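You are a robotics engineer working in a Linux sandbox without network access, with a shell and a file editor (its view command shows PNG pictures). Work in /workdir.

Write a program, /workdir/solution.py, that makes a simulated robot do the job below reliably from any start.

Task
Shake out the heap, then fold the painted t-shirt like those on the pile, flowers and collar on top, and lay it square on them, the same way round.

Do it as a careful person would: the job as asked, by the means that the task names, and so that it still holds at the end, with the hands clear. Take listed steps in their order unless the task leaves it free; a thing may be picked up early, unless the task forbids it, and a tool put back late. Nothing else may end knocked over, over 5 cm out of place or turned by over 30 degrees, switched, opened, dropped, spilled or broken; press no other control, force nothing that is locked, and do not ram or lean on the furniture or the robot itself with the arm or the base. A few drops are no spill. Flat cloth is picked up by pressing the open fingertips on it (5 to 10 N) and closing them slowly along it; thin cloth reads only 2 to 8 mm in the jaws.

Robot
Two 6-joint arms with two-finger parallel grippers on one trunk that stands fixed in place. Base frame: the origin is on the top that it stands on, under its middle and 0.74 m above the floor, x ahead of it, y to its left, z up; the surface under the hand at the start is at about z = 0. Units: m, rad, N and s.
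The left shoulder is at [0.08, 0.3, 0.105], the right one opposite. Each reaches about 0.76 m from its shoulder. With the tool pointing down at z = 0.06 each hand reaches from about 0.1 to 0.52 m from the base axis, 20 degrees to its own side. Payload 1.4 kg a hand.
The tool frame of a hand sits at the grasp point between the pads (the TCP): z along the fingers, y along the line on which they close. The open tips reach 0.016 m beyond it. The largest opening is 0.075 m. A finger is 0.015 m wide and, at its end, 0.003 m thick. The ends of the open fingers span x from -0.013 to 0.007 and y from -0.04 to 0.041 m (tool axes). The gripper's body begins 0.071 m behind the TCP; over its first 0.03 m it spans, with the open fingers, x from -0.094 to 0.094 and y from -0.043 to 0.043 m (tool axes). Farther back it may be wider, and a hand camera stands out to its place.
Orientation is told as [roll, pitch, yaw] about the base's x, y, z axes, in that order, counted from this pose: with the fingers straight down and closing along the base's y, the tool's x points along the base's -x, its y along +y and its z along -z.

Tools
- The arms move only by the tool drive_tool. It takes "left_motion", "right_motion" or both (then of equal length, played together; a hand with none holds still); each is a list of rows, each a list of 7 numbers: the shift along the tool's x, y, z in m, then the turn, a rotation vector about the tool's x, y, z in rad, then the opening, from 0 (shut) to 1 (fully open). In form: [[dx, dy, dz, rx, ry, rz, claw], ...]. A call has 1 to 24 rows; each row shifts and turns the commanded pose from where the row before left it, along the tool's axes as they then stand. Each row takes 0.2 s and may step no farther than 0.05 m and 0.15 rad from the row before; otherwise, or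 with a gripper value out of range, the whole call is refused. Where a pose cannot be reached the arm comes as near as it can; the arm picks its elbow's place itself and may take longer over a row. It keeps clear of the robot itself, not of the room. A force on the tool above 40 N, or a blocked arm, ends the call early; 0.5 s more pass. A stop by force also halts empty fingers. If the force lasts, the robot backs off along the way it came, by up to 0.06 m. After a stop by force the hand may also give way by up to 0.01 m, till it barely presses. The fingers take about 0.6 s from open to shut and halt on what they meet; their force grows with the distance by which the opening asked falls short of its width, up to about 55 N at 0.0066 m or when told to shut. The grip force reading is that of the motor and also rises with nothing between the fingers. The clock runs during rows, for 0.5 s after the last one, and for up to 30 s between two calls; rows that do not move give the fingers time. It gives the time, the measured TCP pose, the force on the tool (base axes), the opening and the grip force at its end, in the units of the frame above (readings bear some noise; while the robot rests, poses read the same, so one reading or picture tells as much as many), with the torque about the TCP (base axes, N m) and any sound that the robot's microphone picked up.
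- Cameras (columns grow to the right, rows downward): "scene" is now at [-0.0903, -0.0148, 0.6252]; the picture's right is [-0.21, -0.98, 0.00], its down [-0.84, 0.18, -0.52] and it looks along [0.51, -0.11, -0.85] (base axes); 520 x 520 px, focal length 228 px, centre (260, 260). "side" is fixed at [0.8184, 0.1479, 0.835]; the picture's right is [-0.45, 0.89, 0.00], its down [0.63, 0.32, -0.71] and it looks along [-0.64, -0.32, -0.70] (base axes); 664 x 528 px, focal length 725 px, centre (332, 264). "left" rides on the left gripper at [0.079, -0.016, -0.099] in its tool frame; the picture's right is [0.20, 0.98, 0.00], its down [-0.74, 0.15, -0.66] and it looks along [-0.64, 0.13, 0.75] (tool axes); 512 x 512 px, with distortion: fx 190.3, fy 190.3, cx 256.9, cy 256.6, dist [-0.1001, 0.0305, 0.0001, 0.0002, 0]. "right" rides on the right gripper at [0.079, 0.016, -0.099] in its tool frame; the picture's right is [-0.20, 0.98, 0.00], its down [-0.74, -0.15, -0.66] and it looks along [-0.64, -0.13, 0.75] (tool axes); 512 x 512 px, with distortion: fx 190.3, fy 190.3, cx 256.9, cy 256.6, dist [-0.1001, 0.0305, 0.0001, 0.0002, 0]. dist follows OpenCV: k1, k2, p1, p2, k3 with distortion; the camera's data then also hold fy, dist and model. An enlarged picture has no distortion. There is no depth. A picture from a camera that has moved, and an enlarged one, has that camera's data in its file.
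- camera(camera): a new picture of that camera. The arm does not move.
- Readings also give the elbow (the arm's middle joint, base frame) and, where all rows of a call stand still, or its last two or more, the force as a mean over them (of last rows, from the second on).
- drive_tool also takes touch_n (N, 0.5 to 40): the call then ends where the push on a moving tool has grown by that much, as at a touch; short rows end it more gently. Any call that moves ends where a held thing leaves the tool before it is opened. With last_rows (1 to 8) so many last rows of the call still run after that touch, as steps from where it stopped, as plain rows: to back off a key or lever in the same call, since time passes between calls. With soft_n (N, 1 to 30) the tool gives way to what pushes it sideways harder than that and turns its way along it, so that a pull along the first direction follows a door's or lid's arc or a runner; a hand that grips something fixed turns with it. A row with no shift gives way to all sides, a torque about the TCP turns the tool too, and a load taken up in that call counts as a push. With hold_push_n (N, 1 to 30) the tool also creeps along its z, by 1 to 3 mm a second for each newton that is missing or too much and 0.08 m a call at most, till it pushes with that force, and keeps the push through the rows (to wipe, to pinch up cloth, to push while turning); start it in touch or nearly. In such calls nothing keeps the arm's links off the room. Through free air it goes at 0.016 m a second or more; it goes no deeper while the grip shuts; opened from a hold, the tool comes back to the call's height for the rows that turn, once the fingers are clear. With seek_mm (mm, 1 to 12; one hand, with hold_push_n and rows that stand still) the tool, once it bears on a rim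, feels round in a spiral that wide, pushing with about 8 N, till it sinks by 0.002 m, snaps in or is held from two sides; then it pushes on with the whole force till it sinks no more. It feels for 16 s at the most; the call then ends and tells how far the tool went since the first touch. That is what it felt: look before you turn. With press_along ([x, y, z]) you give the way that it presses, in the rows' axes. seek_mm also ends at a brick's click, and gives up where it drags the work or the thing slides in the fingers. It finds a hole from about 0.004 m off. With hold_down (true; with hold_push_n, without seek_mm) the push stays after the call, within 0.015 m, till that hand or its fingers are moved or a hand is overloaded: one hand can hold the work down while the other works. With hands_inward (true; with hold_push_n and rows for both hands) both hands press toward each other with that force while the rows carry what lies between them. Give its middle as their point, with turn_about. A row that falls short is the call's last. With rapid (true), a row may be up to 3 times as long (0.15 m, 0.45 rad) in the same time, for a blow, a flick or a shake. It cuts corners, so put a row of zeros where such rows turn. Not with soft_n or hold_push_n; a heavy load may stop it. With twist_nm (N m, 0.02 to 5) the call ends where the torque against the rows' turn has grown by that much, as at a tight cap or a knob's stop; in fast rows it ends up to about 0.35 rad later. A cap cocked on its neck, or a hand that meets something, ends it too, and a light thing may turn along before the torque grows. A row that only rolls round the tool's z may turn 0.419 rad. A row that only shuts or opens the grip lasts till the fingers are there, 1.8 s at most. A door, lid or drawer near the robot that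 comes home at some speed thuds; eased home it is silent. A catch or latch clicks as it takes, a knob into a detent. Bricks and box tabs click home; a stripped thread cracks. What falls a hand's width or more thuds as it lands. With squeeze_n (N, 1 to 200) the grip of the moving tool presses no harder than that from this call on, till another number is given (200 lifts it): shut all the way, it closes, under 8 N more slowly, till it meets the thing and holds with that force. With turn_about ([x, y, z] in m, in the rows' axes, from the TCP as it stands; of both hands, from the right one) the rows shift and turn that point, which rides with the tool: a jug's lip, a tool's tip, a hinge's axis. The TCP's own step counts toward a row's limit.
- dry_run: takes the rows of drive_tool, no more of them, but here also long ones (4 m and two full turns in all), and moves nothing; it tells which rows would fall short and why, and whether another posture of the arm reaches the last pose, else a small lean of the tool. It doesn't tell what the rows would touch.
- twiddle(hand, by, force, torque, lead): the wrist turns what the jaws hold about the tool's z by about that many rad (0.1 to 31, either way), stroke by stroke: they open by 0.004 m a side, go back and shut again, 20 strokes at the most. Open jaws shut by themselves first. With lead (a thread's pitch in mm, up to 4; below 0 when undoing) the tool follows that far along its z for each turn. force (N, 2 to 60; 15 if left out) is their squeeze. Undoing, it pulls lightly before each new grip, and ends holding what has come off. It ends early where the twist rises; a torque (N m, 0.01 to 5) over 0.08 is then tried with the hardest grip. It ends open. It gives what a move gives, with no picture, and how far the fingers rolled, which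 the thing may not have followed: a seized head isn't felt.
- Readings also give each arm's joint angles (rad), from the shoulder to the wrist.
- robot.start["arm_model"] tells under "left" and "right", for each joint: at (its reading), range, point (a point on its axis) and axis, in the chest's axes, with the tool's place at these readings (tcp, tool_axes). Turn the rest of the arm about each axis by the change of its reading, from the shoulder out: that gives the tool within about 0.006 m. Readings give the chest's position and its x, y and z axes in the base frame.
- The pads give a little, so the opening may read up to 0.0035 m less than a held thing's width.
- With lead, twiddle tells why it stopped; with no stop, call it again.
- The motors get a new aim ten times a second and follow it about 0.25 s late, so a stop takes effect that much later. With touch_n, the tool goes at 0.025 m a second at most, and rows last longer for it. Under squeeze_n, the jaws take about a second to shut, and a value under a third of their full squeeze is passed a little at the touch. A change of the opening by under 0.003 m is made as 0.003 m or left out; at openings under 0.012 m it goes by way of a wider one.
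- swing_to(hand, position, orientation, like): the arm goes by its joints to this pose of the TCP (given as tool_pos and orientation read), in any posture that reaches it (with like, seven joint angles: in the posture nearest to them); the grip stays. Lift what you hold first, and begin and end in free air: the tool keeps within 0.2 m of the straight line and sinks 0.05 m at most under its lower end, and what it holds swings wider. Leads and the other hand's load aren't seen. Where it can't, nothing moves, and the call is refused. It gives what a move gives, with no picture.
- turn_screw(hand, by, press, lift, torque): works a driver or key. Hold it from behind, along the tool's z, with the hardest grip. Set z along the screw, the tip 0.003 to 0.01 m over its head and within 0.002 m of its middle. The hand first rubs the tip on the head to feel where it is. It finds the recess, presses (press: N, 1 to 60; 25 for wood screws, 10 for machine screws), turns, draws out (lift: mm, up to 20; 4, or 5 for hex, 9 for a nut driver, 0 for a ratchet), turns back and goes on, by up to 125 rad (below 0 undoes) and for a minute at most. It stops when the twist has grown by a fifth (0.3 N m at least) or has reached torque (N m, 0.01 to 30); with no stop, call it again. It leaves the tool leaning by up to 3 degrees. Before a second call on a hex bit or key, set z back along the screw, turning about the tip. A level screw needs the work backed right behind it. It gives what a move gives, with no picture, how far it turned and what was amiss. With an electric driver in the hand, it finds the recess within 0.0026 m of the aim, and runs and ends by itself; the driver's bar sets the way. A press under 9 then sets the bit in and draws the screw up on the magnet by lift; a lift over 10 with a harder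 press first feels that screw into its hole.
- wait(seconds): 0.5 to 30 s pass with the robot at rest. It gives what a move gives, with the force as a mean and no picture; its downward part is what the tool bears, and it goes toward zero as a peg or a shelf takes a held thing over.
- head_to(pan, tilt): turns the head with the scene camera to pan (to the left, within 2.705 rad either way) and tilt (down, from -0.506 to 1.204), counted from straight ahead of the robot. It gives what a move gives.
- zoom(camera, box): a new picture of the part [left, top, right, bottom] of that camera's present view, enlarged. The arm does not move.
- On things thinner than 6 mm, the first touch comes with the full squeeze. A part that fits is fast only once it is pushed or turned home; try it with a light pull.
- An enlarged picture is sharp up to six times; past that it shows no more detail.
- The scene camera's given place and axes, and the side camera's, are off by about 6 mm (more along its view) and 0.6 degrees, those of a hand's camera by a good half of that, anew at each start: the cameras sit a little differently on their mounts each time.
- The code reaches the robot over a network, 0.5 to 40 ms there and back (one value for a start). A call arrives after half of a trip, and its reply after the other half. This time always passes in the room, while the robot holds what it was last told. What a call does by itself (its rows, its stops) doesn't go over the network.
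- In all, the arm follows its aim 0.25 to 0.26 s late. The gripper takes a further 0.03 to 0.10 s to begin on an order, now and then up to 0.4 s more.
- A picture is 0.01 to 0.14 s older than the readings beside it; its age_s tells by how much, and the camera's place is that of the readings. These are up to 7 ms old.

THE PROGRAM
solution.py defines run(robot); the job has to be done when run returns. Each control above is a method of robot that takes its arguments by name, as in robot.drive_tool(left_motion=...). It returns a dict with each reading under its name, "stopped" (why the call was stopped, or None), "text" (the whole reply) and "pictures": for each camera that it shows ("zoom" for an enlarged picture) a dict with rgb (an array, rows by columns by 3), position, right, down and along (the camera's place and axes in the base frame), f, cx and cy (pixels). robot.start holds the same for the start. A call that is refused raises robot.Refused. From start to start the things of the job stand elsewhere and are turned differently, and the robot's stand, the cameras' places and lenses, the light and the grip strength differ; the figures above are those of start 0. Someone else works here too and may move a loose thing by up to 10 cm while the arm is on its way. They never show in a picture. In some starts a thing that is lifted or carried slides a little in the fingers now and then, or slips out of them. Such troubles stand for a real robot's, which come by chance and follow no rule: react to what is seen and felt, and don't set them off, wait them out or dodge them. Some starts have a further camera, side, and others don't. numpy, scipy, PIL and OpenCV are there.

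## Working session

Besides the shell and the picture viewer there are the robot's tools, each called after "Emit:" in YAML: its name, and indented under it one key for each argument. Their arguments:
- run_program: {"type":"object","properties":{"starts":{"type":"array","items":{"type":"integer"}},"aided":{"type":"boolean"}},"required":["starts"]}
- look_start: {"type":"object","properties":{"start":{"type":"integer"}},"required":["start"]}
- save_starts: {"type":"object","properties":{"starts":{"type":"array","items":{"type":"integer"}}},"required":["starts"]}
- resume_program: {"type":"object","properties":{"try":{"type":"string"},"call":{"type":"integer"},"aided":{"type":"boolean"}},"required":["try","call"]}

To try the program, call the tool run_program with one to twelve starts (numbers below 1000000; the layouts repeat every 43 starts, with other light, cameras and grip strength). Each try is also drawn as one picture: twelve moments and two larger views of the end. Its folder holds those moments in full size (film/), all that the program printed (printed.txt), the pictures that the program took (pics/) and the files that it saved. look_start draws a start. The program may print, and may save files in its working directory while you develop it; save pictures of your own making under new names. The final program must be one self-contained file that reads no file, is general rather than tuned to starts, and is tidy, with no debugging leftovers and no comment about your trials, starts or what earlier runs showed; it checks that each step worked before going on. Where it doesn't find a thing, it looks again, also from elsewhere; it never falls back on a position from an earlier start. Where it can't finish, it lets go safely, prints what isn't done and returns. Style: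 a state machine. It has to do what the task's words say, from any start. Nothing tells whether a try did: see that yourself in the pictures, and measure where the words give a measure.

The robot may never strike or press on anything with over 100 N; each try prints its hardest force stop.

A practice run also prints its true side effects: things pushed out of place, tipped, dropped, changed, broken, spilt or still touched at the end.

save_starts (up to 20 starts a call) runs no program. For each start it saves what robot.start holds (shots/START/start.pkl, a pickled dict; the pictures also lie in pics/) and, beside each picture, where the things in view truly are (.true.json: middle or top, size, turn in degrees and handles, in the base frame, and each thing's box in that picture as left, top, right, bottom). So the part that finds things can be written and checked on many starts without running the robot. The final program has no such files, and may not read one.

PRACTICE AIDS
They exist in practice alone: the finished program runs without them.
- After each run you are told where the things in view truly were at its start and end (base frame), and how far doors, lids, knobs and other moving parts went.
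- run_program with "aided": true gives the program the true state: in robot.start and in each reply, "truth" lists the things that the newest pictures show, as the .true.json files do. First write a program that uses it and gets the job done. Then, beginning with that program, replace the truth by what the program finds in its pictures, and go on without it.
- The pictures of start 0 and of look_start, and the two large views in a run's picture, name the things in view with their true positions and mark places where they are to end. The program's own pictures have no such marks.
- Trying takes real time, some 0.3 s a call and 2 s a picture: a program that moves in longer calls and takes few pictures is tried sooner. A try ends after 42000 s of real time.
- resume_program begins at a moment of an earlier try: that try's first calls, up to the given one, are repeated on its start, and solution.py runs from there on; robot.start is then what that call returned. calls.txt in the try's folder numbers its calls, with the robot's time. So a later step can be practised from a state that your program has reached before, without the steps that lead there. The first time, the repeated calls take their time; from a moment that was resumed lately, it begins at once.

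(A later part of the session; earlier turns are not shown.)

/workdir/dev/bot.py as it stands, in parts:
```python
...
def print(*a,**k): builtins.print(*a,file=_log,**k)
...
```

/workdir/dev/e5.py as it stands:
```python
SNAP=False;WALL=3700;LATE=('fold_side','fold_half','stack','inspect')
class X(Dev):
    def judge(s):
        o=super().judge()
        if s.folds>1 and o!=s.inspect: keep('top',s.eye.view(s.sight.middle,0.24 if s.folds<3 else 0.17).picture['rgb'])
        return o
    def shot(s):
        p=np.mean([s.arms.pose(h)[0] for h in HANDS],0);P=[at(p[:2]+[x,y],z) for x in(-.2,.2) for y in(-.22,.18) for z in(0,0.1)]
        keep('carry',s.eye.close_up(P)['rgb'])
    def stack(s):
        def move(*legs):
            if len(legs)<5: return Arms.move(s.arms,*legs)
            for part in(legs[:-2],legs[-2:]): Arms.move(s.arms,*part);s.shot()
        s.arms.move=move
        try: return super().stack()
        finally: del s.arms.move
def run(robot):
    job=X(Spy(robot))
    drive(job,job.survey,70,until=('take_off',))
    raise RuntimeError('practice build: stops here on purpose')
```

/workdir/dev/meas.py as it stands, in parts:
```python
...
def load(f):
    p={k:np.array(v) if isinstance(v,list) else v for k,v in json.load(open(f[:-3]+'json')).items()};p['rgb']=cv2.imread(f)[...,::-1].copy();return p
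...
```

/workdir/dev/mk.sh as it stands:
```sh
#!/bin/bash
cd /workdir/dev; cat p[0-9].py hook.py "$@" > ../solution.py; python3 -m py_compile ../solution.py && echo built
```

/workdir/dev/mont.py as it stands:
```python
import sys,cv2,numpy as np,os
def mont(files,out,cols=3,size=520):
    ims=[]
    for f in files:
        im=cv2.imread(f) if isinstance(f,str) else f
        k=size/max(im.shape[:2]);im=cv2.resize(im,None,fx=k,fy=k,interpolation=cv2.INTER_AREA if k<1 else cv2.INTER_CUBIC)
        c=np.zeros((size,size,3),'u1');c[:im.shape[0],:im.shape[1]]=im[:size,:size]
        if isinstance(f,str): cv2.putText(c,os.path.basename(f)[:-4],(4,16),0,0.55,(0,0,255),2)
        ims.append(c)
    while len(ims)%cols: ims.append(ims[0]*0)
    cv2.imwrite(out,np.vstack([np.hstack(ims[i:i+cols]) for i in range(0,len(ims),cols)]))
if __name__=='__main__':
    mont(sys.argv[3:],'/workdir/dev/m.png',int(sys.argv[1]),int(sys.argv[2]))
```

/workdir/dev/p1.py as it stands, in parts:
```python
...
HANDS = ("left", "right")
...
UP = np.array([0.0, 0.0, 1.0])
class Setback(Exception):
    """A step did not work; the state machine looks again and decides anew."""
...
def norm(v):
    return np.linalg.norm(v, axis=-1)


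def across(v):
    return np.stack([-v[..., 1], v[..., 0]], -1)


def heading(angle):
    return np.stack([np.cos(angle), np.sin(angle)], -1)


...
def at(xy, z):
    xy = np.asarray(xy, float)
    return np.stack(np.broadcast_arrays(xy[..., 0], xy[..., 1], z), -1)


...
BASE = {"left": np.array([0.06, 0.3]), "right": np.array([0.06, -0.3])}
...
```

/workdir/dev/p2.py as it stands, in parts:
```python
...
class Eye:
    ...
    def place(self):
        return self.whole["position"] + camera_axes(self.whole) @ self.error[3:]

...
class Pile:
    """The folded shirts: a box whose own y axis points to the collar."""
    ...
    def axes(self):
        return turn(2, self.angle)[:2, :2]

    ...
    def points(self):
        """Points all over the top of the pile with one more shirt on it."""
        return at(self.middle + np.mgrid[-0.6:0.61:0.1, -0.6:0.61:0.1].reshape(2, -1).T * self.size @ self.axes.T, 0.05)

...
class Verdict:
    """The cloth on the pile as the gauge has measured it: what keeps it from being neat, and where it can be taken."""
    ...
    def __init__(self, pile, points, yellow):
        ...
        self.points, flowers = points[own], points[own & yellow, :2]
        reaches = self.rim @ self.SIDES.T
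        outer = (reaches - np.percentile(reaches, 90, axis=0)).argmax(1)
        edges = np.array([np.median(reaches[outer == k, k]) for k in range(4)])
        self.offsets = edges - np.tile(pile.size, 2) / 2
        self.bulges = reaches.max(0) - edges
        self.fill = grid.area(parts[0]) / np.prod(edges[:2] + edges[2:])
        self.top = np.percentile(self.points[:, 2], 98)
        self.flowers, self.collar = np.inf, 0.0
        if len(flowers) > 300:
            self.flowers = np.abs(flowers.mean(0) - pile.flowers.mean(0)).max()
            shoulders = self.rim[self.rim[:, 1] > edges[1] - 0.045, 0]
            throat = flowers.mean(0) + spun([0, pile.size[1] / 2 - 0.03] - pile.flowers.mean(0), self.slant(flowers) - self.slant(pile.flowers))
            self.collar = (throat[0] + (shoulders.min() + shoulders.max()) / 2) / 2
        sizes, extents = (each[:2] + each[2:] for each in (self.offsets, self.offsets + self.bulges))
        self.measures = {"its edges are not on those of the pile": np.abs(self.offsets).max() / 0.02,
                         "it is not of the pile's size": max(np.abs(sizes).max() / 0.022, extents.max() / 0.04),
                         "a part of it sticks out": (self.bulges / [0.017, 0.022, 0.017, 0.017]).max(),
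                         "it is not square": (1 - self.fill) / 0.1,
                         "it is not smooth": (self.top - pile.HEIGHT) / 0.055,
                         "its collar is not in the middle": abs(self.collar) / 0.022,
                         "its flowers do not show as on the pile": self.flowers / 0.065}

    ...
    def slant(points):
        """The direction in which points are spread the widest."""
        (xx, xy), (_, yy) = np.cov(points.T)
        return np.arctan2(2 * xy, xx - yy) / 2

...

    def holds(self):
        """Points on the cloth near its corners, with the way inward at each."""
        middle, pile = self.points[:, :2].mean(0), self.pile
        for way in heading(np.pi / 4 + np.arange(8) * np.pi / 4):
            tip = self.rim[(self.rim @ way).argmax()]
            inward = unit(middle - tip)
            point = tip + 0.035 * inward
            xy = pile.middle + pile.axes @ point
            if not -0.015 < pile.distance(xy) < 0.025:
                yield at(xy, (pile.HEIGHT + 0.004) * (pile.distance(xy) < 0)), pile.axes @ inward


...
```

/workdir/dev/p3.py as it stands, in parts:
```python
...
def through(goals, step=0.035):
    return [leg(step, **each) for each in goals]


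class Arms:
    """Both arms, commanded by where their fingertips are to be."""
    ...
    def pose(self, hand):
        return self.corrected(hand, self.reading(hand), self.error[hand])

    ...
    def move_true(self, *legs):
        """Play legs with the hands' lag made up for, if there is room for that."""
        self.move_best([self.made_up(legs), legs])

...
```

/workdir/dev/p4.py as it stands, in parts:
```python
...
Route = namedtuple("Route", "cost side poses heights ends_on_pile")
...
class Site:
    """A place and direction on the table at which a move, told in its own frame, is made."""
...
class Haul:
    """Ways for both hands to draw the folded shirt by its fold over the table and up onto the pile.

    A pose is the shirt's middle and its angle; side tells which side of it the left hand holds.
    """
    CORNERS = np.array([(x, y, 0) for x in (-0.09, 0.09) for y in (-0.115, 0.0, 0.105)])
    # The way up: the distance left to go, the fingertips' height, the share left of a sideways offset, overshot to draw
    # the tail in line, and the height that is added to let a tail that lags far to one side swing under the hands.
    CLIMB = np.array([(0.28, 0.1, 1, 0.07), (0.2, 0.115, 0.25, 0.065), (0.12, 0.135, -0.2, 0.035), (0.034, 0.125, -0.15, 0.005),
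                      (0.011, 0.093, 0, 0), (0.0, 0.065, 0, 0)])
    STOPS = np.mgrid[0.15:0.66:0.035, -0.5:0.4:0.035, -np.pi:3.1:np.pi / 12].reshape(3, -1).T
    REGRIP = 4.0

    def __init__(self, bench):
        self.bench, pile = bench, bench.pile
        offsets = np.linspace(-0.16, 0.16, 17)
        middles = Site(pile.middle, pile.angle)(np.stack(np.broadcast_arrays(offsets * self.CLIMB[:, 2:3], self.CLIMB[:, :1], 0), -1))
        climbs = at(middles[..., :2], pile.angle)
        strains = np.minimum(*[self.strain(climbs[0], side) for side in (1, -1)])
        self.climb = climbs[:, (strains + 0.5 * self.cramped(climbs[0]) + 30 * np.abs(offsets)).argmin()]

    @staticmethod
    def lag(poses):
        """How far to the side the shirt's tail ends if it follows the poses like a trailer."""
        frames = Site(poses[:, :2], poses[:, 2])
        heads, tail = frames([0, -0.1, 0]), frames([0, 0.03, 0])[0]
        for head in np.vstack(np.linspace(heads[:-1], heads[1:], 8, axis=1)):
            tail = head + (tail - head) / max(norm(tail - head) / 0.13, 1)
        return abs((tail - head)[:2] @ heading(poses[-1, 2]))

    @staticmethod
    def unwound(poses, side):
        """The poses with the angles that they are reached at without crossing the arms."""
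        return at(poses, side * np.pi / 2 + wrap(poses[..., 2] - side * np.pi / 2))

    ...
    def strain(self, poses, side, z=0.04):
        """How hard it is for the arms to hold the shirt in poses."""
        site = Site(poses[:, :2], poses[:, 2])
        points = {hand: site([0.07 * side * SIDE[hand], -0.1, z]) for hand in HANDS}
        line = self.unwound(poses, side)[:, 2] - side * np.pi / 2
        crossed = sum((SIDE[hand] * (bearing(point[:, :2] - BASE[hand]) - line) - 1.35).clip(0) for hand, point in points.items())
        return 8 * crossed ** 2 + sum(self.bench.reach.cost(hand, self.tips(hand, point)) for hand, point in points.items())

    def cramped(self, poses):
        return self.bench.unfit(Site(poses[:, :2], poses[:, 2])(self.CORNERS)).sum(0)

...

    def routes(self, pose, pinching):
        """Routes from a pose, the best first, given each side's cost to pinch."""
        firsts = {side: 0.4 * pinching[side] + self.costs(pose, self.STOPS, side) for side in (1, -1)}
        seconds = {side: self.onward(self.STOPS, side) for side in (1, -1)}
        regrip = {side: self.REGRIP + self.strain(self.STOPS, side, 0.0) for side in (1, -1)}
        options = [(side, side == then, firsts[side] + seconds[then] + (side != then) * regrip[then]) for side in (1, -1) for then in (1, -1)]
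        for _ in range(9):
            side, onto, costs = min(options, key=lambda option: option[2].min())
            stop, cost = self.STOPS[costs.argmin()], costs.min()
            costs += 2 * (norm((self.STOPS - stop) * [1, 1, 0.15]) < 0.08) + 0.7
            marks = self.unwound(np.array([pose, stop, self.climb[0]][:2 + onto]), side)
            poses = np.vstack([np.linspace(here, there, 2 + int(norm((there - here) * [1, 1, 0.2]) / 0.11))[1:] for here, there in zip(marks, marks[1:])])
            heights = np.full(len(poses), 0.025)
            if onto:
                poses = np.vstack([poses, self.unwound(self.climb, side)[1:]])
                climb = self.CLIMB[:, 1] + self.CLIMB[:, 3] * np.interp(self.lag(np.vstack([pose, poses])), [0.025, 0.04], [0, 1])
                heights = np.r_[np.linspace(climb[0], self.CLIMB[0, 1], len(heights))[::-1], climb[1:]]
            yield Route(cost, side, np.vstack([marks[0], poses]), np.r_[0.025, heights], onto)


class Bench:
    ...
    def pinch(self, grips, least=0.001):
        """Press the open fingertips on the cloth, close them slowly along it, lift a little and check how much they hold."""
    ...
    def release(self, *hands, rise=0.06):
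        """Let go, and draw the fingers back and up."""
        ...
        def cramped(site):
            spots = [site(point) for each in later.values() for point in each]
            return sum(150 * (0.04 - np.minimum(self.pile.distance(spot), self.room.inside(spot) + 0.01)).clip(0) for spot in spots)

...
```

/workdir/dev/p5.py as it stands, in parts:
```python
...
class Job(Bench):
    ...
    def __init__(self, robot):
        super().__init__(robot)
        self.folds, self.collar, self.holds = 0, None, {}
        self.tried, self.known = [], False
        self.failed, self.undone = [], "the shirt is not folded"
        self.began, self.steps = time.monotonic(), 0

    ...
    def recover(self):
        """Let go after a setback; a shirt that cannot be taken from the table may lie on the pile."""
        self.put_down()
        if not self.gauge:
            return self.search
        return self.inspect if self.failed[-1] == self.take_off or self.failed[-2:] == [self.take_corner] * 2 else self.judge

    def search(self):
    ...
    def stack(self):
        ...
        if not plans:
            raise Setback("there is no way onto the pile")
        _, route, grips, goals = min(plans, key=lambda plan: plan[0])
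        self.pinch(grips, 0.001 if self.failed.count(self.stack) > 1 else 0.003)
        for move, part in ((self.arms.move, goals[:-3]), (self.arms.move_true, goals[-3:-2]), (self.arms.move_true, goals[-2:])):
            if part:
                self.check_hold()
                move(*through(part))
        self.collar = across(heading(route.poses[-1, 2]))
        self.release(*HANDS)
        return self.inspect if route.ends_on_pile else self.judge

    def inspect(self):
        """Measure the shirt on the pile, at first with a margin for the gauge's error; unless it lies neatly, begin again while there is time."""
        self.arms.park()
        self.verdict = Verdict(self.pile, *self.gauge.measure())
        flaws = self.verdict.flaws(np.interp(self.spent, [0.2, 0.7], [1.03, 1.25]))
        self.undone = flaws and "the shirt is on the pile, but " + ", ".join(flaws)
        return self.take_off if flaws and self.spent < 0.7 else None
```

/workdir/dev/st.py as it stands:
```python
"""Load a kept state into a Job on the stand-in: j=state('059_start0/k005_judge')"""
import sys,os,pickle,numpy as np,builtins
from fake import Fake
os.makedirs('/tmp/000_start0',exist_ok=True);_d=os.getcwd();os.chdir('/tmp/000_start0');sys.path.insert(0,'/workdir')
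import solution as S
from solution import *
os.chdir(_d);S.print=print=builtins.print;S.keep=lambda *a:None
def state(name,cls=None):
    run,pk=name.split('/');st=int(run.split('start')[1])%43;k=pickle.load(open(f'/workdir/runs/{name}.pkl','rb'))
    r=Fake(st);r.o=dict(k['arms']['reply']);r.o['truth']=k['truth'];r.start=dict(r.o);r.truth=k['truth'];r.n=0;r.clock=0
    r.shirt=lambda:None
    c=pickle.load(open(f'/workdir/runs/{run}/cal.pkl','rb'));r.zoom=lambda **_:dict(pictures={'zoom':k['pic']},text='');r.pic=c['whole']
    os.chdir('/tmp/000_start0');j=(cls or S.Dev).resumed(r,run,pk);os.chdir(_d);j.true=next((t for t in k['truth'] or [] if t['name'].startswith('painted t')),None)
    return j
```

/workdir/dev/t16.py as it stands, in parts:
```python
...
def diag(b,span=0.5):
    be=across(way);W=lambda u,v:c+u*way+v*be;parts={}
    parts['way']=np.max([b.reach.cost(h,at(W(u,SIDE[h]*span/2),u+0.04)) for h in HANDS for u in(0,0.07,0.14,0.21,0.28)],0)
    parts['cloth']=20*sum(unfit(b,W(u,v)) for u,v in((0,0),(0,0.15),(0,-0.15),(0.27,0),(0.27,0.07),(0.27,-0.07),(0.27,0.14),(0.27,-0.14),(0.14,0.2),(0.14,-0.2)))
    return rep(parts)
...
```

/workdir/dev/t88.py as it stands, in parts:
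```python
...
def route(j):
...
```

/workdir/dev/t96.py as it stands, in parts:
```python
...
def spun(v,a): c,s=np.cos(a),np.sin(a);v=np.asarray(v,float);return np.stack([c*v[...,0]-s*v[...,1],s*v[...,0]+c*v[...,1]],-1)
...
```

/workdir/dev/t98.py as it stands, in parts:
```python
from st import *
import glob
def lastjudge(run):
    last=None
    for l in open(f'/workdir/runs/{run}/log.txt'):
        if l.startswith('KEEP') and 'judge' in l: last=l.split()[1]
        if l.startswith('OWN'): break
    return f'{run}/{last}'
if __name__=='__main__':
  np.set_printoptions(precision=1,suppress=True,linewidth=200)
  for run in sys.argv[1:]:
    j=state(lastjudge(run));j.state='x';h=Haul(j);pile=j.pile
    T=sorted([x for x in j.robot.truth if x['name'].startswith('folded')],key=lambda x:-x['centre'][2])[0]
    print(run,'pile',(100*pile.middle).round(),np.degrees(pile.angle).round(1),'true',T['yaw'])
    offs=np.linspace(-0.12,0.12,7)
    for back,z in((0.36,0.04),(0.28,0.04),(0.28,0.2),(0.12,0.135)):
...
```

View /workdir/dev/m.png

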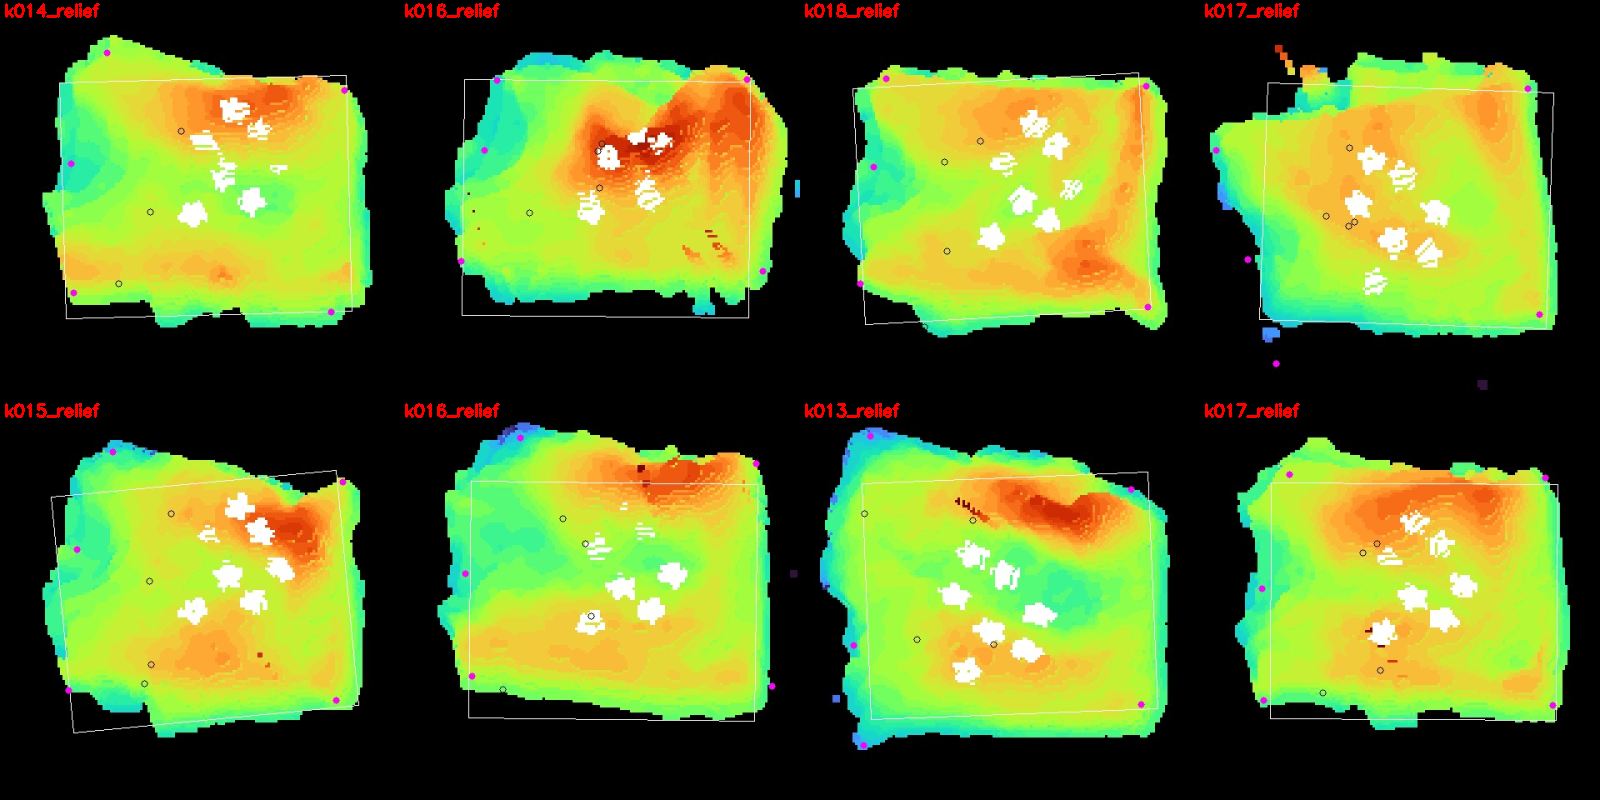

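```bash
cd /workdir/dev; mkdir -p bak101; cp p?.py bak101/; python3 - <<'E'
import re
def sub(f,a,b):
    s=open(f).read();assert s.count(a)==1,(f,a,s.count(a));open(f,'w').write(s.replace(a,b))
sub('p4.py','''    # The way up: the distance left to go, the fingertips' height, the share left of a sideways offset, overshot to draw
    # the tail in line, and the height that is added to let a tail that lags far to one side swing under the hands.
    CLIMB = np.array([(0.28, 0.1, 1, 0.07), (0.2, 0.115, 0.25, 0.065), (0.12, 0.135, -0.2, 0.035), (0.034, 0.125, -0.15, 0.005),
                      (0.011, 0.093, 0, 0), (0.0, 0.065, 0, 0)])
''','''    # The way up: the distance left to go, the fingertips' height, the share left of a sideways offset that the reach calls for,
    # the share of a swerve that draws the tail in line, and the height that is added to let the tail swing under the hands.
    CLIMB = np.array([(0.28, 0.1, 1, 0.8, 0.07), (0.2, 0.115, 0.25, 1, 0.065), (0.12, 0.135, 0, 1, 0.035), (0.034, 0.125, 0, 0.6, 0.005),
                      (0.011, 0.093, 0, 0.15, 0), (0.0, 0.065, 0, 0.05, 0)])
''')
sub('p4.py','''    def lag(poses):
        """How far to the side the shirt's tail ends if it follows the poses like a trailer."""
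        frames = Site(poses[:, :2], poses[:, 2])
        heads, tail = frames([0, -0.1, 0]), frames([0, 0.03, 0])[0]
        for head in np.vstack(np.linspace(heads[:-1], heads[1:], 8, axis=1)):
            tail = head + (tail - head) / max(norm(tail - head) / 0.13, 1)
        return abs((tail - head)[:2] @ heading(poses[-1, 2]))
''','''    def lag(poses, heights):
        """How far to the side the shirt's tail ends if it follows like a trailer, whose drawbar shortens as the hands rise."""
        frames = Site(poses[:, :2], poses[:, 2])
        bars = np.interp(heights, [0.025, 0.1, 0.135, 0.17, 0.21], [0.195, 0.16, 0.13, 0.085, 0.02])
        heads, tail = at(frames([0, -0.1, 0]), np.r_[bars[:-4], 0.145, 0.18, 0.19, 0.2]), frames([0, 0.1, 0])[0, :2]
        for *head, bar in np.vstack(np.linspace(heads[:-1], heads[1:], 8, axis=1)):
            tail = head + (tail - head) / max(norm(tail - head) / bar, 1)
        return (tail - head) @ heading(poses[-1, 2])
''')
sub('p4.py','''    def routes(self, pose, pinching):''','''    def steered(self, poses, side, most):
        """The poses and heights that lead on up the pile, with the swerve and the lift that best bring the collar to the middle."""
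        options = []
        for swerve, lift in np.mgrid[-most:most:9j, 0:1:3j].reshape(2, -1).T:
            climb = self.unwound(self.climb, side) + swerve * self.CLIMB[:, 3:4] * at(self.bench.pile.axes[:, 0], 0)
            rises = self.CLIMB[:, 1] + lift * self.CLIMB[:, 4]
            way = np.vstack([poses[:-1], climb]), np.r_[0.025, np.linspace(rises[0], self.CLIMB[0, 1], len(poses) - 1)[::-1], rises[1:]]
            strain = max(self.strain(pose[None], side, rise)[0] for pose, rise in zip(climb, rises))
            options.append((((self.lag(*way) - self.AIM) / 0.02) ** 2 + strain + 0.3 * self.cramped(climb[:1])[0] + lift ** 2 + (swerve / 0.07) ** 2, way))
        return min(options, key=lambda option: option[0])[1]

    def routes(self, pose, pinching):''')
sub('p4.py','''        for _ in range(9):
            side, onto''','''        for swerve in np.linspace(0.06, -0.02, 9).clip(0):
            side, onto''')
sub('p4.py','''            poses = np.vstack([np.linspace(here, there, 2 + int(norm((there - here) * [1, 1, 0.2]) / 0.11))[1:] for here, there in zip(marks, marks[1:])])
            heights = np.full(len(poses), 0.025)
            if onto:
                poses = np.vstack([poses, self.unwound(self.climb, side)[1:]])
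                climb = self.CLIMB[:, 1] + self.CLIMB[:, 3] * np.interp(self.lag(np.vstack([pose, poses])), [0.025, 0.04], [0, 1])
                heights = np.r_[np.linspace(climb[0], self.CLIMB[0, 1], len(heights))[::-1], climb[1:]]
            yield Route(cost, side, np.vstack([marks[0], poses]), np.r_[0.025, heights], onto)
''','''            poses = np.vstack([marks[0], *(np.linspace(here, there, 2 + int(norm((there - here) * [1, 1, 0.2]) / 0.11))[1:]
                                           for here, there in zip(marks, marks[1:]))])
            yield Route(cost, side, *(self.steered(poses, side, swerve) if onto else (poses, np.full(len(poses), 0.025))), onto)
''')
sub('p4.py','''    REGRIP = 4.0
''','''    # The cost of changing hands, and the lag that makes up for the slant with which the last fold lays the collar's half.
    REGRIP, AIM = 4.0, 0.03
''')
# tug
sub('p2.py','''        self.flowers, self.collar = np.inf, 0.0
        if len(flowers) > 300:
            self.flowers = np.abs(flowers.mean(0) - pile.flowers.mean(0)).max()
            shoulders = self.rim[self.rim[:, 1] > edges[1] - 0.045, 0]
            throat = flowers.mean(0) + spun([0, pile.size[1] / 2 - 0.03] - pile.flowers.mean(0), self.slant(flowers) - self.slant(pile.flowers))
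            self.collar = (throat[0] + (shoulders.min() + shoulders.max()) / 2) / 2
''','''        self.flowers, self.collar, self.shoulders = np.inf, 0.0, self.rim[self.rim[:, 1] > edges[1] - 0.045]
        if len(flowers) > 300:
            self.flowers = np.abs(flowers.mean(0) - pile.flowers.mean(0)).max()
            throat = flowers.mean(0) + spun([0, pile.size[1] / 2 - 0.03] - pile.flowers.mean(0), self.slant(flowers) - self.slant(pile.flowers))
            self.collar = (throat[0] + (self.shoulders[:, 0].min() + self.shoulders[:, 0].max()) / 2) / 2
''')
sub('p2.py','''    def holds(self):
''','''    def remedy(self):
        """Where to pinch a shoulder and how to shift it, slack included, to draw the collar to the middle; None if that is no help."""
        pile, side = self.pile, -np.sign(self.collar)
        (x, y), (width, length) = (self.shoulders * [side, 1]).T, pile.size / 2
        pull, top = min(abs(self.collar), width + 0.015 - x.max()), y[x > x.max() - 0.04].max()
        if not 0.012 < pull < 0.07 or self.flowers > 0.065:
            return None
        point = [side * (x.max() - 0.028), min(top - 0.04, length - 0.032)]
        shift = [side * (pull + 0.014), np.clip(length + 0.005 - top, -0.02, 0.015)]
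        return at(pile.middle + pile.axes @ point, pile.HEIGHT + 0.004), at(pile.axes @ shift, 0)

    def holds(self):
''')
sub('p5.py','''        return self.take_off if flaws and self.spent < 0.7 else None''','''        if flaws and self.tugs < 2 and self.verdict.remedy():
            return self.straighten
        return self.take_off if flaws and self.spent < 0.7 else None

    def straighten(self):
        """Draw the collar's end of the shirt that lies askew on the pile sideways into place."""
        self.tugs += 1
        point, shift = self.verdict.remedy()
        grips, cost = self.grips(*({hand: (point, self.pile.axes[:, 1])} for hand in HANDS), slack=0.9)[0]
        if cost > 12:
            raise Setback("the shoulder is out of reach")
        self.pinch(grips)
        self.arms.move_true(*through([dict.fromkeys(grips, (point + share * shift + rise * UP, None, None))
                                      for share, rise in ((0.8, 0.027), (1, 0.02))], 0.02))
        self.release(*grips)
        return self.inspect''')
sub('p5.py','''        self.folds, self.collar, self.holds = 0, None, {}
''','''        self.folds, self.tugs, self.collar, self.holds = 0, 0, None, {}
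''')
sub('p5.py','''        self.collar = across(heading(route.poses[-1, 2]))
''','''        self.collar, self.tugs = across(heading(route.poses[-1, 2])), 0
''')
sub('p5.py','''        return self.inspect if self.failed[-1] == self.take_off or self.failed[-2:] == [self.take_corner] * 2 else self.judge
''','''        on_pile = self.failed[-1] in (self.take_off, self.straighten) or self.failed[-2:] == [self.take_corner] * 2
        return self.inspect if on_pile else self.judge
''')
E
./mk.sh e3.py e5.py
cat > t99.py <<'E'
"""new haul plans on old packets"""
from t98 import *
import time
np.set_printoptions(precision=0,suppress=True,linewidth=200)
Arms.play=S._play;S.print=lambda *a,**k:None
for run in sys.argv[1:]:
    j=state(lastjudge(run));j.state='x';f=j.judge();got=[];old=Haul.routes
    def routes(s,*a):
        for r in old(s,*a): got.append([r,None]);yield r
    Haul.routes=routes;ob=j.best_course
    def bc(*a): o=ob(*a);got[-1][1]=o[0];return o
    j.best_course=bc;t=time.time()
    try: n=j.stack().__name__
    except Setback as e: n=str(e)
    Haul.routes=old
    r,c=min(got,key=lambda g:g[0].cost+(g[1] or 99)/2)
    print(run,n,len(got),'side',r.side,'cost %.1f %.1f'%(r.cost,c or 99),'lag',round(1000*Haul.lag(r.poses,r.heights)) if r.ends_on_pile else None,'x',1000*((r.poses[-6:,:2]-j.pile.middle)@j.pile.axes)[:,0],'h',1000*r.heights[-6:-3],'t %.0f'%(time.time()-t),flush=True)
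E
(python3 t99.py 101_start17 101_start18 101_start20 101_start38 101_start41 101_start7 101_start29 > a.txt 2>&1 &  python3 t99.py 098_start0 098_start32 097_start24 097_start8 097_start4 097_start2 097_start17 > b.txt 2>&1; wait); cat a.txt b.txt
```

```text
built
101_start17 inspect 2 side 1 cost 6.4 6.4 lag 34 x [-36. -45. -45. -27.  -7.  -2.] h [135. 148. 153.] t 7
101_start18 inspect 2 side 1 cost 5.0 6.2 lag 32 x [ -4. -25. -30. -18.  -4.  -1.] h [135. 148. 153.] t 4
101_start20 inspect 2 side 1 cost 3.2 3.3 lag 25 x [ 0. -0. -0.  0.  0.  0.] h [100. 115. 135.] t 6
101_start38 inspect 2 side 1 cost 4.1 4.1 lag 32 x [-24. -30. -30. -18.  -4.  -1.] h [100. 115. 135.] t 4
101_start41 inspect 7 side 1 cost 11.8 8.1 lag 37 x [ 88. -10. -40. -24.  -6.  -2.] h [170. 180. 170.] t 54
101_start7 inspect 4 side 1 cost 6.1 9.4 lag 37 x [-36. -45. -45. -27.  -7.  -2.] h [100. 115. 135.] t 4
101_start29 inspect 4 side -1 cost 2.9 4.3 lag 25 x [16. 20. 20. 12.  3.  1.] h [100. 115. 135.] t 7
098_start0 inspect 3 side 1 cost 7.6 8.2 lag 41 x [ 56. -10. -30. -18.  -4.  -1.] h [170. 180. 170.] t 10
098_start32 inspect 2 side 1 cost 3.9 5.0 lag 36 x [-12. -15. -15.  -9.  -2.  -1.] h [100. 115. 135.] t 3
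097_start24 inspect 2 side -1 cost 2.4 3.9 lag 30 x [-12. -15. -15.  -9.  -2.  -1.] h [100. 115. 135.] t 5
097_start8 inspect 2 side -1 cost 2.8 4.0 lag 41 x [  8. -10. -15.  -9.  -2.  -1.] h [135. 148. 153.] t 7
097_start4 inspect 2 side -1 cost 1.4 3.5 lag 32 x [-12. -15. -15.  -9.  -2.  -1.] h [100. 115. 135.] t 18
097_start2 inspect 2 side -1 cost 2.5 5.4 lag 21 x [24. 30. 30. 18.  4.  1.] h [100. 115. 135.] t 4
097_start17 inspect 2 side 1 cost 6.8 7.1 lag 32 x [-12. -15. -15.  -9.  -2.  -1.] h [170. 180. 170.] t 11
```

```bash
cd /workdir/dev; cat sub.py; python3 - <<'E'
def sub(f,a,b):
    s=open(f).read();assert s.count(a)==1,(f,a,s.count(a));open(f,'w').write(s.replace(a,b))
sub('p4.py','''        return 8 * crossed ** 2 + sum(self''','''        beyond = sum((norm(point[:, :2] - BASE[hand]) - 0.8).clip(0) for hand, point in points.items())
        return 8 * crossed ** 2 + 120 * beyond + sum(self''')
sub('p4.py','''    # The cost of changing hands, and the lag that makes up for the slant with which the last fold lays the collar's half.
    REGRIP, AIM = 4.0, 0.03
''','''    # The lag that, for each side, makes up for the slant with which the collar's half lies.
    AIMS = {1: 0.012, -1: 0.035}
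    REGRIP = 4.0
''')
sub('p4.py','''            options.append((((self.lag(*way) - self.AIM) / 0.02) ** 2 + strain + 0.3 * self.cramped(climb[:1])[0] + lift ** 2 + (swerve / 0.07) ** 2, way))
''','''            misfits = np.array([(self.lag(*way) - self.AIMS[side]) / 0.02, 1.3 * lift, swerve / 0.07])
            options.append((misfits @ misfits + strain + 0.3 * self.cramped(climb[:1])[0], way))
''')
E
./mk.sh e3.py e5.py
(python3 t99.py 101_start17 101_start18 101_start20 101_start38 101_start41 101_start7 101_start29 > a.txt 2>&1 &  python3 t99.py 098_start0 098_start32 097_start24 097_start8 097_start4 097_start2 097_start17 091_start16 094_start1 > b.txt 2>&1; wait); cat a.txt b.txt
cat > t100.py <<'E'
"""remedies on old reliefs"""
from t98 import *
np.set_printoptions(precision=0,suppress=True,linewidth=200)
Arms.play=S._play;S.print=lambda *a,**k:None
for f in sorted(glob.glob('../runs/*/k*_relief.pkl')):
    run=f.split('/')[-2]
    if run<'094': continue
    d=pickle.load(open(f,'rb'))
    try: j=state(lastjudge(run))
    except Exception as e: print(run,e);continue
    j.state='x';j.verdict=v=Verdict(j.pile,d[0],d[1]);r=v.remedy();out=''
    if r:
        g,c=j.grips(*({h:(r[0],j.pile.axes[:,1])} for h in HANDS),slack=0.9)[0];h=list(g)[0]
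        try: out=j.straighten().__name__
        except Setback as e: out=str(e)
        out+=f' {h} cost {c:.1f} closing {100*g[h].axes[:2,1]@j.pile.axes} at {1000*(r[0][:2]-j.pile.middle)@j.pile.axes} by {1000*r[1][:2]@j.pile.axes}'
    print(run,'collar %.0f'%(1000*v.collar),'worst %.1f'%max(v.measures.values()),out,flush=True)
E
python3 t100.py
```

```text
def sub(f,*pairs):
    s=open(f).read()
    for a,b in zip(pairs[::2],pairs[1::2]):
        assert s.count(a)==1,(f,a,s.count(a));s=s.replace(a,b)
    open(f,'w').write(s)
def cut(f,a,b,new):
    s=open(f).read();i=s.index(a);k=s.index(b,i) if b else len(s)
    open(f,'w').write(s[:i]+new+s[k:])
built
101_start17 inspect 2 side 1 cost 6.4 6.2 lag 17 x [-24. -30. -30. -18.  -4.  -2.] h [170. 180. 170.] t 7
101_start18 inspect 2 side 1 cost 5.0 6.4 lag 20 x [-16. -40. -45. -27.  -7.  -2.] h [135. 148. 153.] t 5
101_start20 inspect 2 side 1 cost 3.2 3.4 lag 17 x [-12. -15. -15.  -9.  -2.  -1.] h [100. 115. 135.] t 10
101_start38 inspect 2 side 1 cost 4.1 4.1 lag 21 x [-36. -45. -45. -27.  -7.  -2.] h [100. 115. 135.] t 6
101_start41 inspect 3 side 1 cost 11.8 8.2 lag 33 x [ 84. -15. -45. -27.  -7.  -2.] h [170. 180. 170.] t 8
101_start7 inspect 5 side 1 cost 6.1 9.7 lag 15 x [-48. -60. -60. -36.  -9.  -3.] h [135. 148. 153.] t 17
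101_start29 inspect 4 side -1 cost 2.9 4.2 lag 32 x [24. 30. 30. 18.  4.  1.] h [100. 115. 135.] t 14
098_start0 inspect 3 side 1 cost 7.6 8.2 lag 41 x [ 56. -10. -30. -18.  -4.  -1.] h [170. 180. 170.] t 10
098_start32 inspect 2 side 1 cost 3.9 5.3 lag 15 x [-36. -45. -45. -27.  -7.  -2.] h [100. 115. 135.] t 4
097_start24 inspect 2 side -1 cost 2.4 3.8 lag 40 x [-0.  0.  0. -0. -0.  0.] h [100. 115. 135.] t 7
097_start8 inspect 2 side -1 cost 2.8 3.9 lag 38 x [ -4. -25. -30. -18.  -4.  -2.] h [100. 115. 135.] t 7
097_start4 inspect 2 side -1 cost 1.4 3.5 lag 32 x [-12. -15. -15.  -9.  -2.  -1.] h [100. 115. 135.] t 6
097_start2 inspect 2 side -1 cost 2.5 5.4 lag 31 x [36. 45. 45. 27.  7.  2.] h [100. 115. 135.] t 6
097_start17 inspect 2 side 1 cost 6.8 7.4 lag 19 x [-24. -30. -30. -18.  -4.  -2.] h [170. 180. 170.] t 6
091_start16 inspect 3 side 1 cost 9.9 7.5 lag 18 x [  0. -40. -50. -30.  -8.  -3.] h [170. 180. 170.] t 15
094_start1 inspect 2 side 1 cost 7.5 5.1 lag 23 x [ -4. -25. -30. -18.  -5.  -2.] h [170. 180. 170.] t 4
094_start1 collar 32 worst 1.5 inspect right cost 0.3 closing [ 17. -98.] at [-64.  55.] by [-29.  15.]
095_start1 collar 46 worst 2.1 inspect right cost 0.3 closing [ 17. -98.] at [-62.  65.] by [-32.  14.]
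096_start9 collar -32 worst 1.4 inspect left cost 0.0 closing [-17. -98.] at [59. 84.] by [ 33. -20.]
097_start17 collar 18 worst 1.6 inspect right cost 0.4 closing [ 17. -98.] at [-55.  83.] by [-32. -15.]
097_start17 collar 39 worst 1.8 inspect right cost 0.6 closing [64. 77.] at [-60.  83.] by [-36. -12.]
097_start2 collar 9 worst 0.9 
097_start24 collar -15 worst 0.8 
097_start29 collar -1 worst 1.3 
097_start4 collar 41 worst 1.9 the shoulder is out of reach left cost 14.0 closing [-50. -87.] at [-47.  82.] by [-49. -11.]
097_start4 collar 24 worst 1.4 the shoulder is out of reach left cost 15.6 closing [-34. -94.] at [-59.  82.] by [-37.  -6.]
097_start8 collar 3 worst 0.7 
098_start0 collar 29 worst 1.8 
098_start32 collar 26 worst 1.2 inspect right cost 0.8 closing [ 34. -94.] at [-52.  82.] by [-40.  -0.]
101_start17 collar 32 worst 1.5 inspect right cost 0.3 closing [ 17. -98.] at [-52.  70.] by [-42.   9.]
101_start18 collar 46 worst 2.1 inspect right cost 3.0 closing [ 77. -64.] at [-52.  72.] by [-43.   8.]
101_start20 collar 25 worst 1.1 inspect right cost 0.1 closing [ 50. -87.] at [-57.  72.] by [-38.   9.]
101_start29 collar -41 worst 1.9 inspect left cost 0.1 closing [-17. -98.] at [59. 85.] by [ 34. -20.]
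101_start38 collar 44 worst 2.0 inspect right cost 0.4 closing [ 34. -94.] at [-60.  70.] by [-39.  12.]
101_start41 collar 68 worst 3.1 the shoulder is out of reach right cost 24.2 closing [ 77. -64.] at [-42.  77.] by [-55.   3.]
101_start7 collar -35 worst 1.6 
```

```bash
cd /workdir/dev; cat > t101.py <<'E'
"""collar cues on old reliefs"""
from t98 import *
np.set_printoptions(precision=0,suppress=True,linewidth=200)
R=[]
for f in sorted(glob.glob('../runs/*/k*_relief.pkl')):
    run=f.split('/')[-2];d=pickle.load(open(f,'rb'))
    if len(d)<4 or not d[2]: continue
    p=Pile.__new__(Pile);vars(p).update(d[3])
    try: v=Verdict(p,d[0],d[1])
    except Setback: continue
    t=next((t for t in d[2] if t['name'].startswith('painted t')),None)
    if not t or v.flowers>0.07: continue
    neck=(np.array(t['neck'][:2])-p.middle)@p.axes;fl=d[0][d[1],:2]
    throat=fl.mean(0)+spun([0,p.size[1]/2-0.03]-p.flowers.mean(0),v.slant(fl)-v.slant(p.flowers));mid=(v.shoulders[:,0].min()+v.shoulders[:,0].max())/2
    P=v.points;top=v.offsets[1]+p.size[1]/2;out=[]
    for lo,hi in((0.05,0.015),(0.04,0.01)):
        xs=mid+np.linspace(-0.05,0.05,21);B=P[(P[:,1]>top-lo)&(P[:,1]<top-hi)]
        z=np.array([np.average(B[:,2].clip(0.044,0.066),weights=np.exp(-((B[:,0]-x)/0.025)**2)) for x in xs]);out.append(xs[z.argmin()])
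    C=(np.array(t['corners'])[:,:2]-p.middle)@p.axes;C=C[np.argsort(C[:,1])]
    R.append(1000*np.array([neck[0],C[2:,0].mean(),v.collar,throat[0],mid,*out,fl[:,0].mean()-p.flowers[:,0].mean()]));print(run,R[-1])
R=np.array(R);np.set_printoptions(precision=1)
for n,e in dict(now=R[:,2],throat=R[:,3],mid=R[:,4],dip=R[:,5],dip2=R[:,6],med=np.median(R[:,3:6],1),mean=R[:,3:6].mean(1),middip=R[:,4:6].mean(1),med2=np.median(R[:,[2,4,5]],1),m4=R[:,[3,4,5,5]].mean(1)).items():
    print(n,np.array([(e-R[:,0]).mean(),(e-R[:,0]).std(),np.abs(e-R[:,0]).mean()]),np.array([(e-R[:,0])[-20:].mean(),(e-R[:,0])[-20:].std()]))
E
python3 t101.py
```

```text
078_start8 [-12.  16.  -6. -39.  26.  16.  16.  24.]
079_start13 [-1.  9. -0. -8.  7.  2.  2. -3.]
080_start17 [ 21. -11.  17.  12.  22.  22.  17.  20.]
083_start8 [ 10.   2.   3. -11.  16.  21.  16.  26.]
084_start13 [ -6.   6.  -5. -12.   1.  -9. -14.  -2.]
085_start17 [ 9.  2. 23. 31. 15. 25. 25. 25.]
088_start9 [  4. -22.   8.  15.   1.  -9.  -9.  19.]
089_start0 [  8.  19.  68. 106.  31.  26.  21.  17.]
089_start14 [ -6.   5.  11. -15.  36. -14. -14.   9.]
089_start19 [36. 30. 16. 26.  6. 21. 16. 27.]
089_start21 [60. 50. 43. 40. 45. 45. 40. 47.]
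091_start16 [44. 38. 22. 12. 31. 46. 51. 22.]
091_start16 [ 21.  18.  -7. -31.  16.  16.  21.  25.]
091_start16 [ 4.  5. 18. 34.  3.  3.  8. 27.]
091_start9 [-14. -11.  -6.  -7.  -5.  -5.  -5.  -5.]
094_start1 [38. 11. 32. 49. 15. 15. 25. 41.]
095_start1 [24. 25. 46. 69. 22. 27. 27. 23.]
096_start9 [-35. -23. -32. -51. -12.   3.   3.  -7.]
097_start17 [-3. 29. 18.  5. 30. 25. 80. 13.]
097_start17 [-5. 23. 39. 51. 26. 21. 21.  7.]
097_start2 [ 13. -16.   9.   5.  12.  -3.  -8.  36.]
097_start24 [-12.  -4. -15. -30.  -0. -10. -10.   8.]
097_start4 [-5.  6. 41. 49. 34. 29. 29. 20.]
097_start4 [-16.   1.  24.  23.  25.  15.  15.  12.]
097_start8 [ 8. -0.  3. -6. 12. 12. 12. 20.]
098_start0 [-29. -16.  29.  62.  -4. -14. -19. -11.]
098_start32 [10. 11. 26. 31. 20. 25. 25. 12.]
101_start17 [30. 23. 32. 40. 25. 25. 30. 28.]
101_start18 [41. 24. 46. 80. 12. 62. 62. 27.]
101_start20 [27. 16. 25. 40. 10. 15. 20. 12.]
101_start29 [-47. -45. -41. -78.  -5. -55. -55.  -9.]
101_start38 [41. 24. 44. 70. 19. 44. 49. 29.]
101_start41 [ 22.  35.  68. 104.  32.  82.  82.  16.]
101_start7 [-35.   8. -35. -82.  11. -39. -39. -13.]
now [ 9.4 21.7 16.4] [15.1 20.2]
throat [10.  36.5 29.2] [18.7 35.5]
mid [ 8.7 21.5 18.4] [11.5 22.8]
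dip [ 7.2 18.2 14.6] [11.2 20.4]
dip2 [ 8.9 21.9 16.1] [14.7 24.7]
med [ 7.7 18.5 14.8] [12.3 20.4]
mean [ 8.7 18.9 14.8] [13.8 18.8]
middip [ 8.  16.9 15.1] [11.4 18. ]
med2 [ 8. 17. 14.] [11.8 18.2]
m4 [ 8.3 18.1 14.3] [13.2 18.7]
```

```bash
cd /workdir/dev; cat >> t101.py <<'E'
F=dict(fl=R[:,7],sl=R[:,3]-R[:,7],mid=R[:,4],dip=R[:,5]);np.set_printoptions(precision=2)
for ks in(['fl'],['fl','sl'],['fl','sl','mid'],['fl','dip'],['fl','sl','dip'],['fl','sl','dip','mid']):
    A=np.c_[np.array([F[k] for k in ks]).T,np.ones(len(R))];w=np.linalg.lstsq(A,R[:,0],rcond=None)[0];H=np.diag(A@np.linalg.pinv(A));e=(A@w-R[:,0])/(1-H);print(ks,w,'loo',e.std().round(1),np.abs(e).mean().round(1))
    if len(ks)==2: print(e.round())
for f in sorted(glob.glob('../runs/*/k*_relief.pkl'))[-22:]: print(f[8:20],1000*pickle.load(open(f,'rb'))[3]['flowers'].mean(0),end=';')
E
python3 t101.py | tail -11; cat meas.py; cat truth099.py | cut -c1-400 | head -20
```

```text
med2 [ 8. 17. 14.] [11.8 18.2]
m4 [ 8.3 18.1 14.3] [13.2 18.7]
['fl'] [  1.4  -15.08] loo 14.7 12.1
['fl', 'sl'] [  1.34   0.15 -14.35] loo 13.7 11.4
[ 23. -19. -11.   5. -14.  12.   7.  16.   0. -15. -15. -32. -11.  19.  -8.   4.  -0.   6.   5.   7.  18.   4.  23.  20.   1.  15.  -5.  -5. -12. -23.  13. -12.  -2.  -9.]
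['fl', 'sl', 'mid'] [  1.32   0.14   0.03 -14.64] loo 14.2 11.8
['fl', 'dip'] [  1.     0.37 -14.05] loo 12.6 10.4
[ 29. -16.  -8.   9. -14.  12.  -2.   5.  -4. -16. -13. -21.  -4.  10.  -7.  -7.  -5.  17.  12.   6.   9.   3.  22.  20.   3.  -1.  -2.  -7.  -6. -25.   5. -12.  16.  -8.]
['fl', 'sl', 'dip'] [  1.04   0.05   0.31 -13.98] loo 13.0 10.9
['fl', 'sl', 'dip', 'mid'] [  1.07   0.04   0.35  -0.14 -12.71] loo 13.5 11.3
091_start16/ [ -5.01 -40.48];091_start9/k [ -2.06 -42.33];094_start1/k [ -3.27 -42.13];095_start1/k [ -3.27 -42.13];096_start9/k [ -2.06 -42.33];097_start17/ [ -2.15 -41.96];097_start17/ [ -2.15 -41.96];097_start2/k [ -0.46 -47.48];097_start24/ [ -3.45 -40.01];097_start29/ [ -2.8  -45.91];097_start4/k [ -3.13 -42.31];097_start4/k [ -3.13 -42.31];097_start8/k [ -4.31 -40.04];098_start0/k [ -5.55 -41.96];098_start32/ [ -4.63 -45.4 ];101_start17/ [ -1.66 -41.21];101_start18/ [ -5.14 -44.37];101_start20/ [ -0.12 -44.39];101_start29/ [ -3.54 -43.64];101_start38/ [  0.93 -45.84];101_start41/ [ -8.26 -43.  ];101_start7/k [  3.18 -47.14];"""measure the ends of a clean run against the true pile: meas.py 099"""
from st import *
import glob,json,importlib
from mont import mont
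R=sys.argv[1];T=importlib.import_module('truth'+R).T;G=Gauge.GRID;ref=np.load('ref.npy').astype('f4')
def load(f):
    p={k:np.array(v) if isinstance(v,list) else v for k,v in json.load(open(f[:-3]+'json')).items()};p['rgb']=cv2.imread(f)[...,::-1].copy();return p
def triples(run):
    fs=sorted(glob.glob(run+'/pics/*.png'),key=lambda f:int(f.split('/')[-1].split('_')[0]));k=''.join('z' if 'zoom' in f else 's' if 'scene' in f else '-' for f in fs)
    import re
    return [[fs[m.start()+i] for i in(1,3,5)] for m in re.finditer('szszszs',k)]
ims=[];keepd={}
for s,(p0,p1,mid,oc,neck) in T.items():
    tr=triples(f'../runs/{R}_start{s}');first=[load(f) for f in tr[0]]
    cells=lambda p:at(np.array(p[:2])+spun(G.xy,np.radians(np.array(p[2]))),0.042)
    errs=[];top=(np.abs(G.xy)<[0.075,0.095]).all(-1);g=Gauge.__new__(Gauge)
    b,_=hues(Gauge.colours(first[0],cells(p0),np.zeros(6)));tb=np.median(b[b<np.percentile(b,40)])
    for pic in first:
        def yel(t,blur):
            b,gr=hues(Gauge.colours(pic,cells(p0),np.r_[0.01*(t-1),0,0,0]));y=(1/(1+np.exp((b-tb+0.1)*8)))*(1/(1+np.exp((0.12-gr)*40)))*(np.abs(G.xy)<0.1).all(-1)
            return cv2.GaussianBlur(y.astype('f4')-ref,(0,0),blur)[top]
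        t=np.ones(3)
        for blur in(10,5,2): t=least_squares(yel,t,diff_step=0.03,max_nfev=10,args=(blur,)).x
        errs.append(np.r_[0.01*(t-1),0,0,0])
    for i in(1,2):
        f=lambda t:g.texture(g.light(first[i],cells(p0),errs[i]+np.r_[0.01*(t-1),0,0,0])-g.light(first[0],cells(p0),errs[0]),2)[top]
        errs[i]=errs[i]+np.r_[0.01*(least_squares(f,np.ones(3),diff_step=0.03,max_nfev=8).x-1),0,0,0]
    for n,fs in list(enumerate(tr))[1 if 'all' in sys.argv else -1:]:
        last=[load(f) for f in fs];final=n==len(tr)-1
        pile=Pile.__new__(Pile);pile.middle,pile.angle,pile.size,pile.flowers=np.array(p1[:2]),np.radians(p1[2]),np.array([.189,.229]),np.array([[-.003,-.042]])
        eye=Eye.__new__(Eye);eye.table_blue=tb;g.eye,g.pile,g.errors=eye,pile,errs;g.pictures=lambda:(last,cells(p1),last[0]['position'])
        pts,y=g.measure();v=Verdict(pile,pts,y);own=lambda c:(np.array(c)-pile.middle)@pile.axes
        print(s,n,'off',(v.offsets*1000).round(),'size',((v.offsets[:2]+v.offsets[2:])*1000).round(),'bulge',(v.bulges*1000).round(),'fill',round(v.fill,2),'top',round(v.top,3),*(('mid',(own(mid)*1000).round(),'neck',(own(neck)*1000).round()) if final else ()))
        keepd[f'{s}.{n}']=(pts,y,own(neck) if final else None)
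        H=Grid((-0.16,0.16),(-0.16,0.16),0.002);o=np.argsort(pts[:,2]);k=np.round(H.cell(pts[o])).astype(int).clip(0,H.shape[0]-1)
        h=np.zeros(H.shape);h[k[:,0],k[:,1]]=pts[o,2];h=np.where(h>0,h,cv2.dilate(h,np.ones((3,3))))
        im=cv2.applyColorMap(((h-0.02)/0.09*255).clip(0,255).astype('u1'),cv2.COLORMAP_TURBO)*(h>0)[...,None];yy=k[y[o]];im[yy[:,0],yy[:,1]]=255;im=cv2.resize(im,None,fx=3,fy=3,interpolation=0)
        Q=lambda c:np.round(3*H.cell(c)[...,::-1]+1).astype('i4');sq=np.array([[1,1],[1,-1],[-1,-1],[-1,1]])
        cv2.polylines(im,[Q(sq*pile.size/2)],True,(255,255,255),1);cv2.polylines(im,[Q(sq*(pile.size/2+0.025))],True,(0,0,255),1)
        if final: cv2.circle(im,Q(own(neck)).tolist(),4,(255,0,255),-1)
        cv2.putText(im,f'{s}.{n}',(5,22),0,0.8,(255,255,255),2);ims.append(im)
mont(ims,'m.png',5,390);pickle.dump(keepd,open(f'gauged{R}.pkl','wb'))
# start: (top slab at start x,y,deg), (top slab at end), shirt middle, own corners, neck
T={33:((.565,.163,-167),(.588,.191,-165),(.573,.2),[[0.641,0.158],[0.587,0.132],[0.557,0.167],[0.643,0.154]],(.595,.092)),
34:((.56,-.178,112),(.562,-.179,113),(.56,-.167),[[0.537,-0.234],[0.509,-0.125],[0.499,-0.142],[0.52,-0.222]],(.44,-.205)),
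35:((.552,.192,174),(.552,.192,174),(.553,.202),[[0.586,0.157],[0.533,0.164],[0.503,0.15],[0.625,0.139]],(.546,.074)),
36:((.502,.211,-169),(.503,.21,-169),(.505,.212),[[0.533,0.181],[0.464,0.15],[0.458,0.154],[0.588,0.125]],(.521,.093)),
38:((.573,-.227,133),(.573,-.227,133),(.576,-.213),[[0.596,-0.28],[0.558,-0.25],[0.497,-0.205],[0.547,-0.321]],(.452,-.267)),
39:((.394,.406,-141),(.394,.406,-141),(.395,.42),[[0.46,0.413],[0.418,0.356],[0.396,0.363],[0.512,0.41]],(.458,.312)),
40:((.408,.389,-126),(.408,.389,-126),(.406,.392),[[0.421,0.375],[0.422,0.334],[0.449,0.347],[0.476,0.389]],(.528,.348)),
41:((.658,-.341,142),(.658,-.341,142),(.658,-.328),[[0.68,-0.388],[0.622,-0.359],[0.59,-0.352],[0.648,-0.439]],(.556,-.411)),
42:((.573,-.311,106),(.574,-.311,106),(.583,-.307),[[0.555,-0.351],[0.539,-0.293],[0.504,-0.267],[0.521,-0.411]],(.46,-.336))}
```

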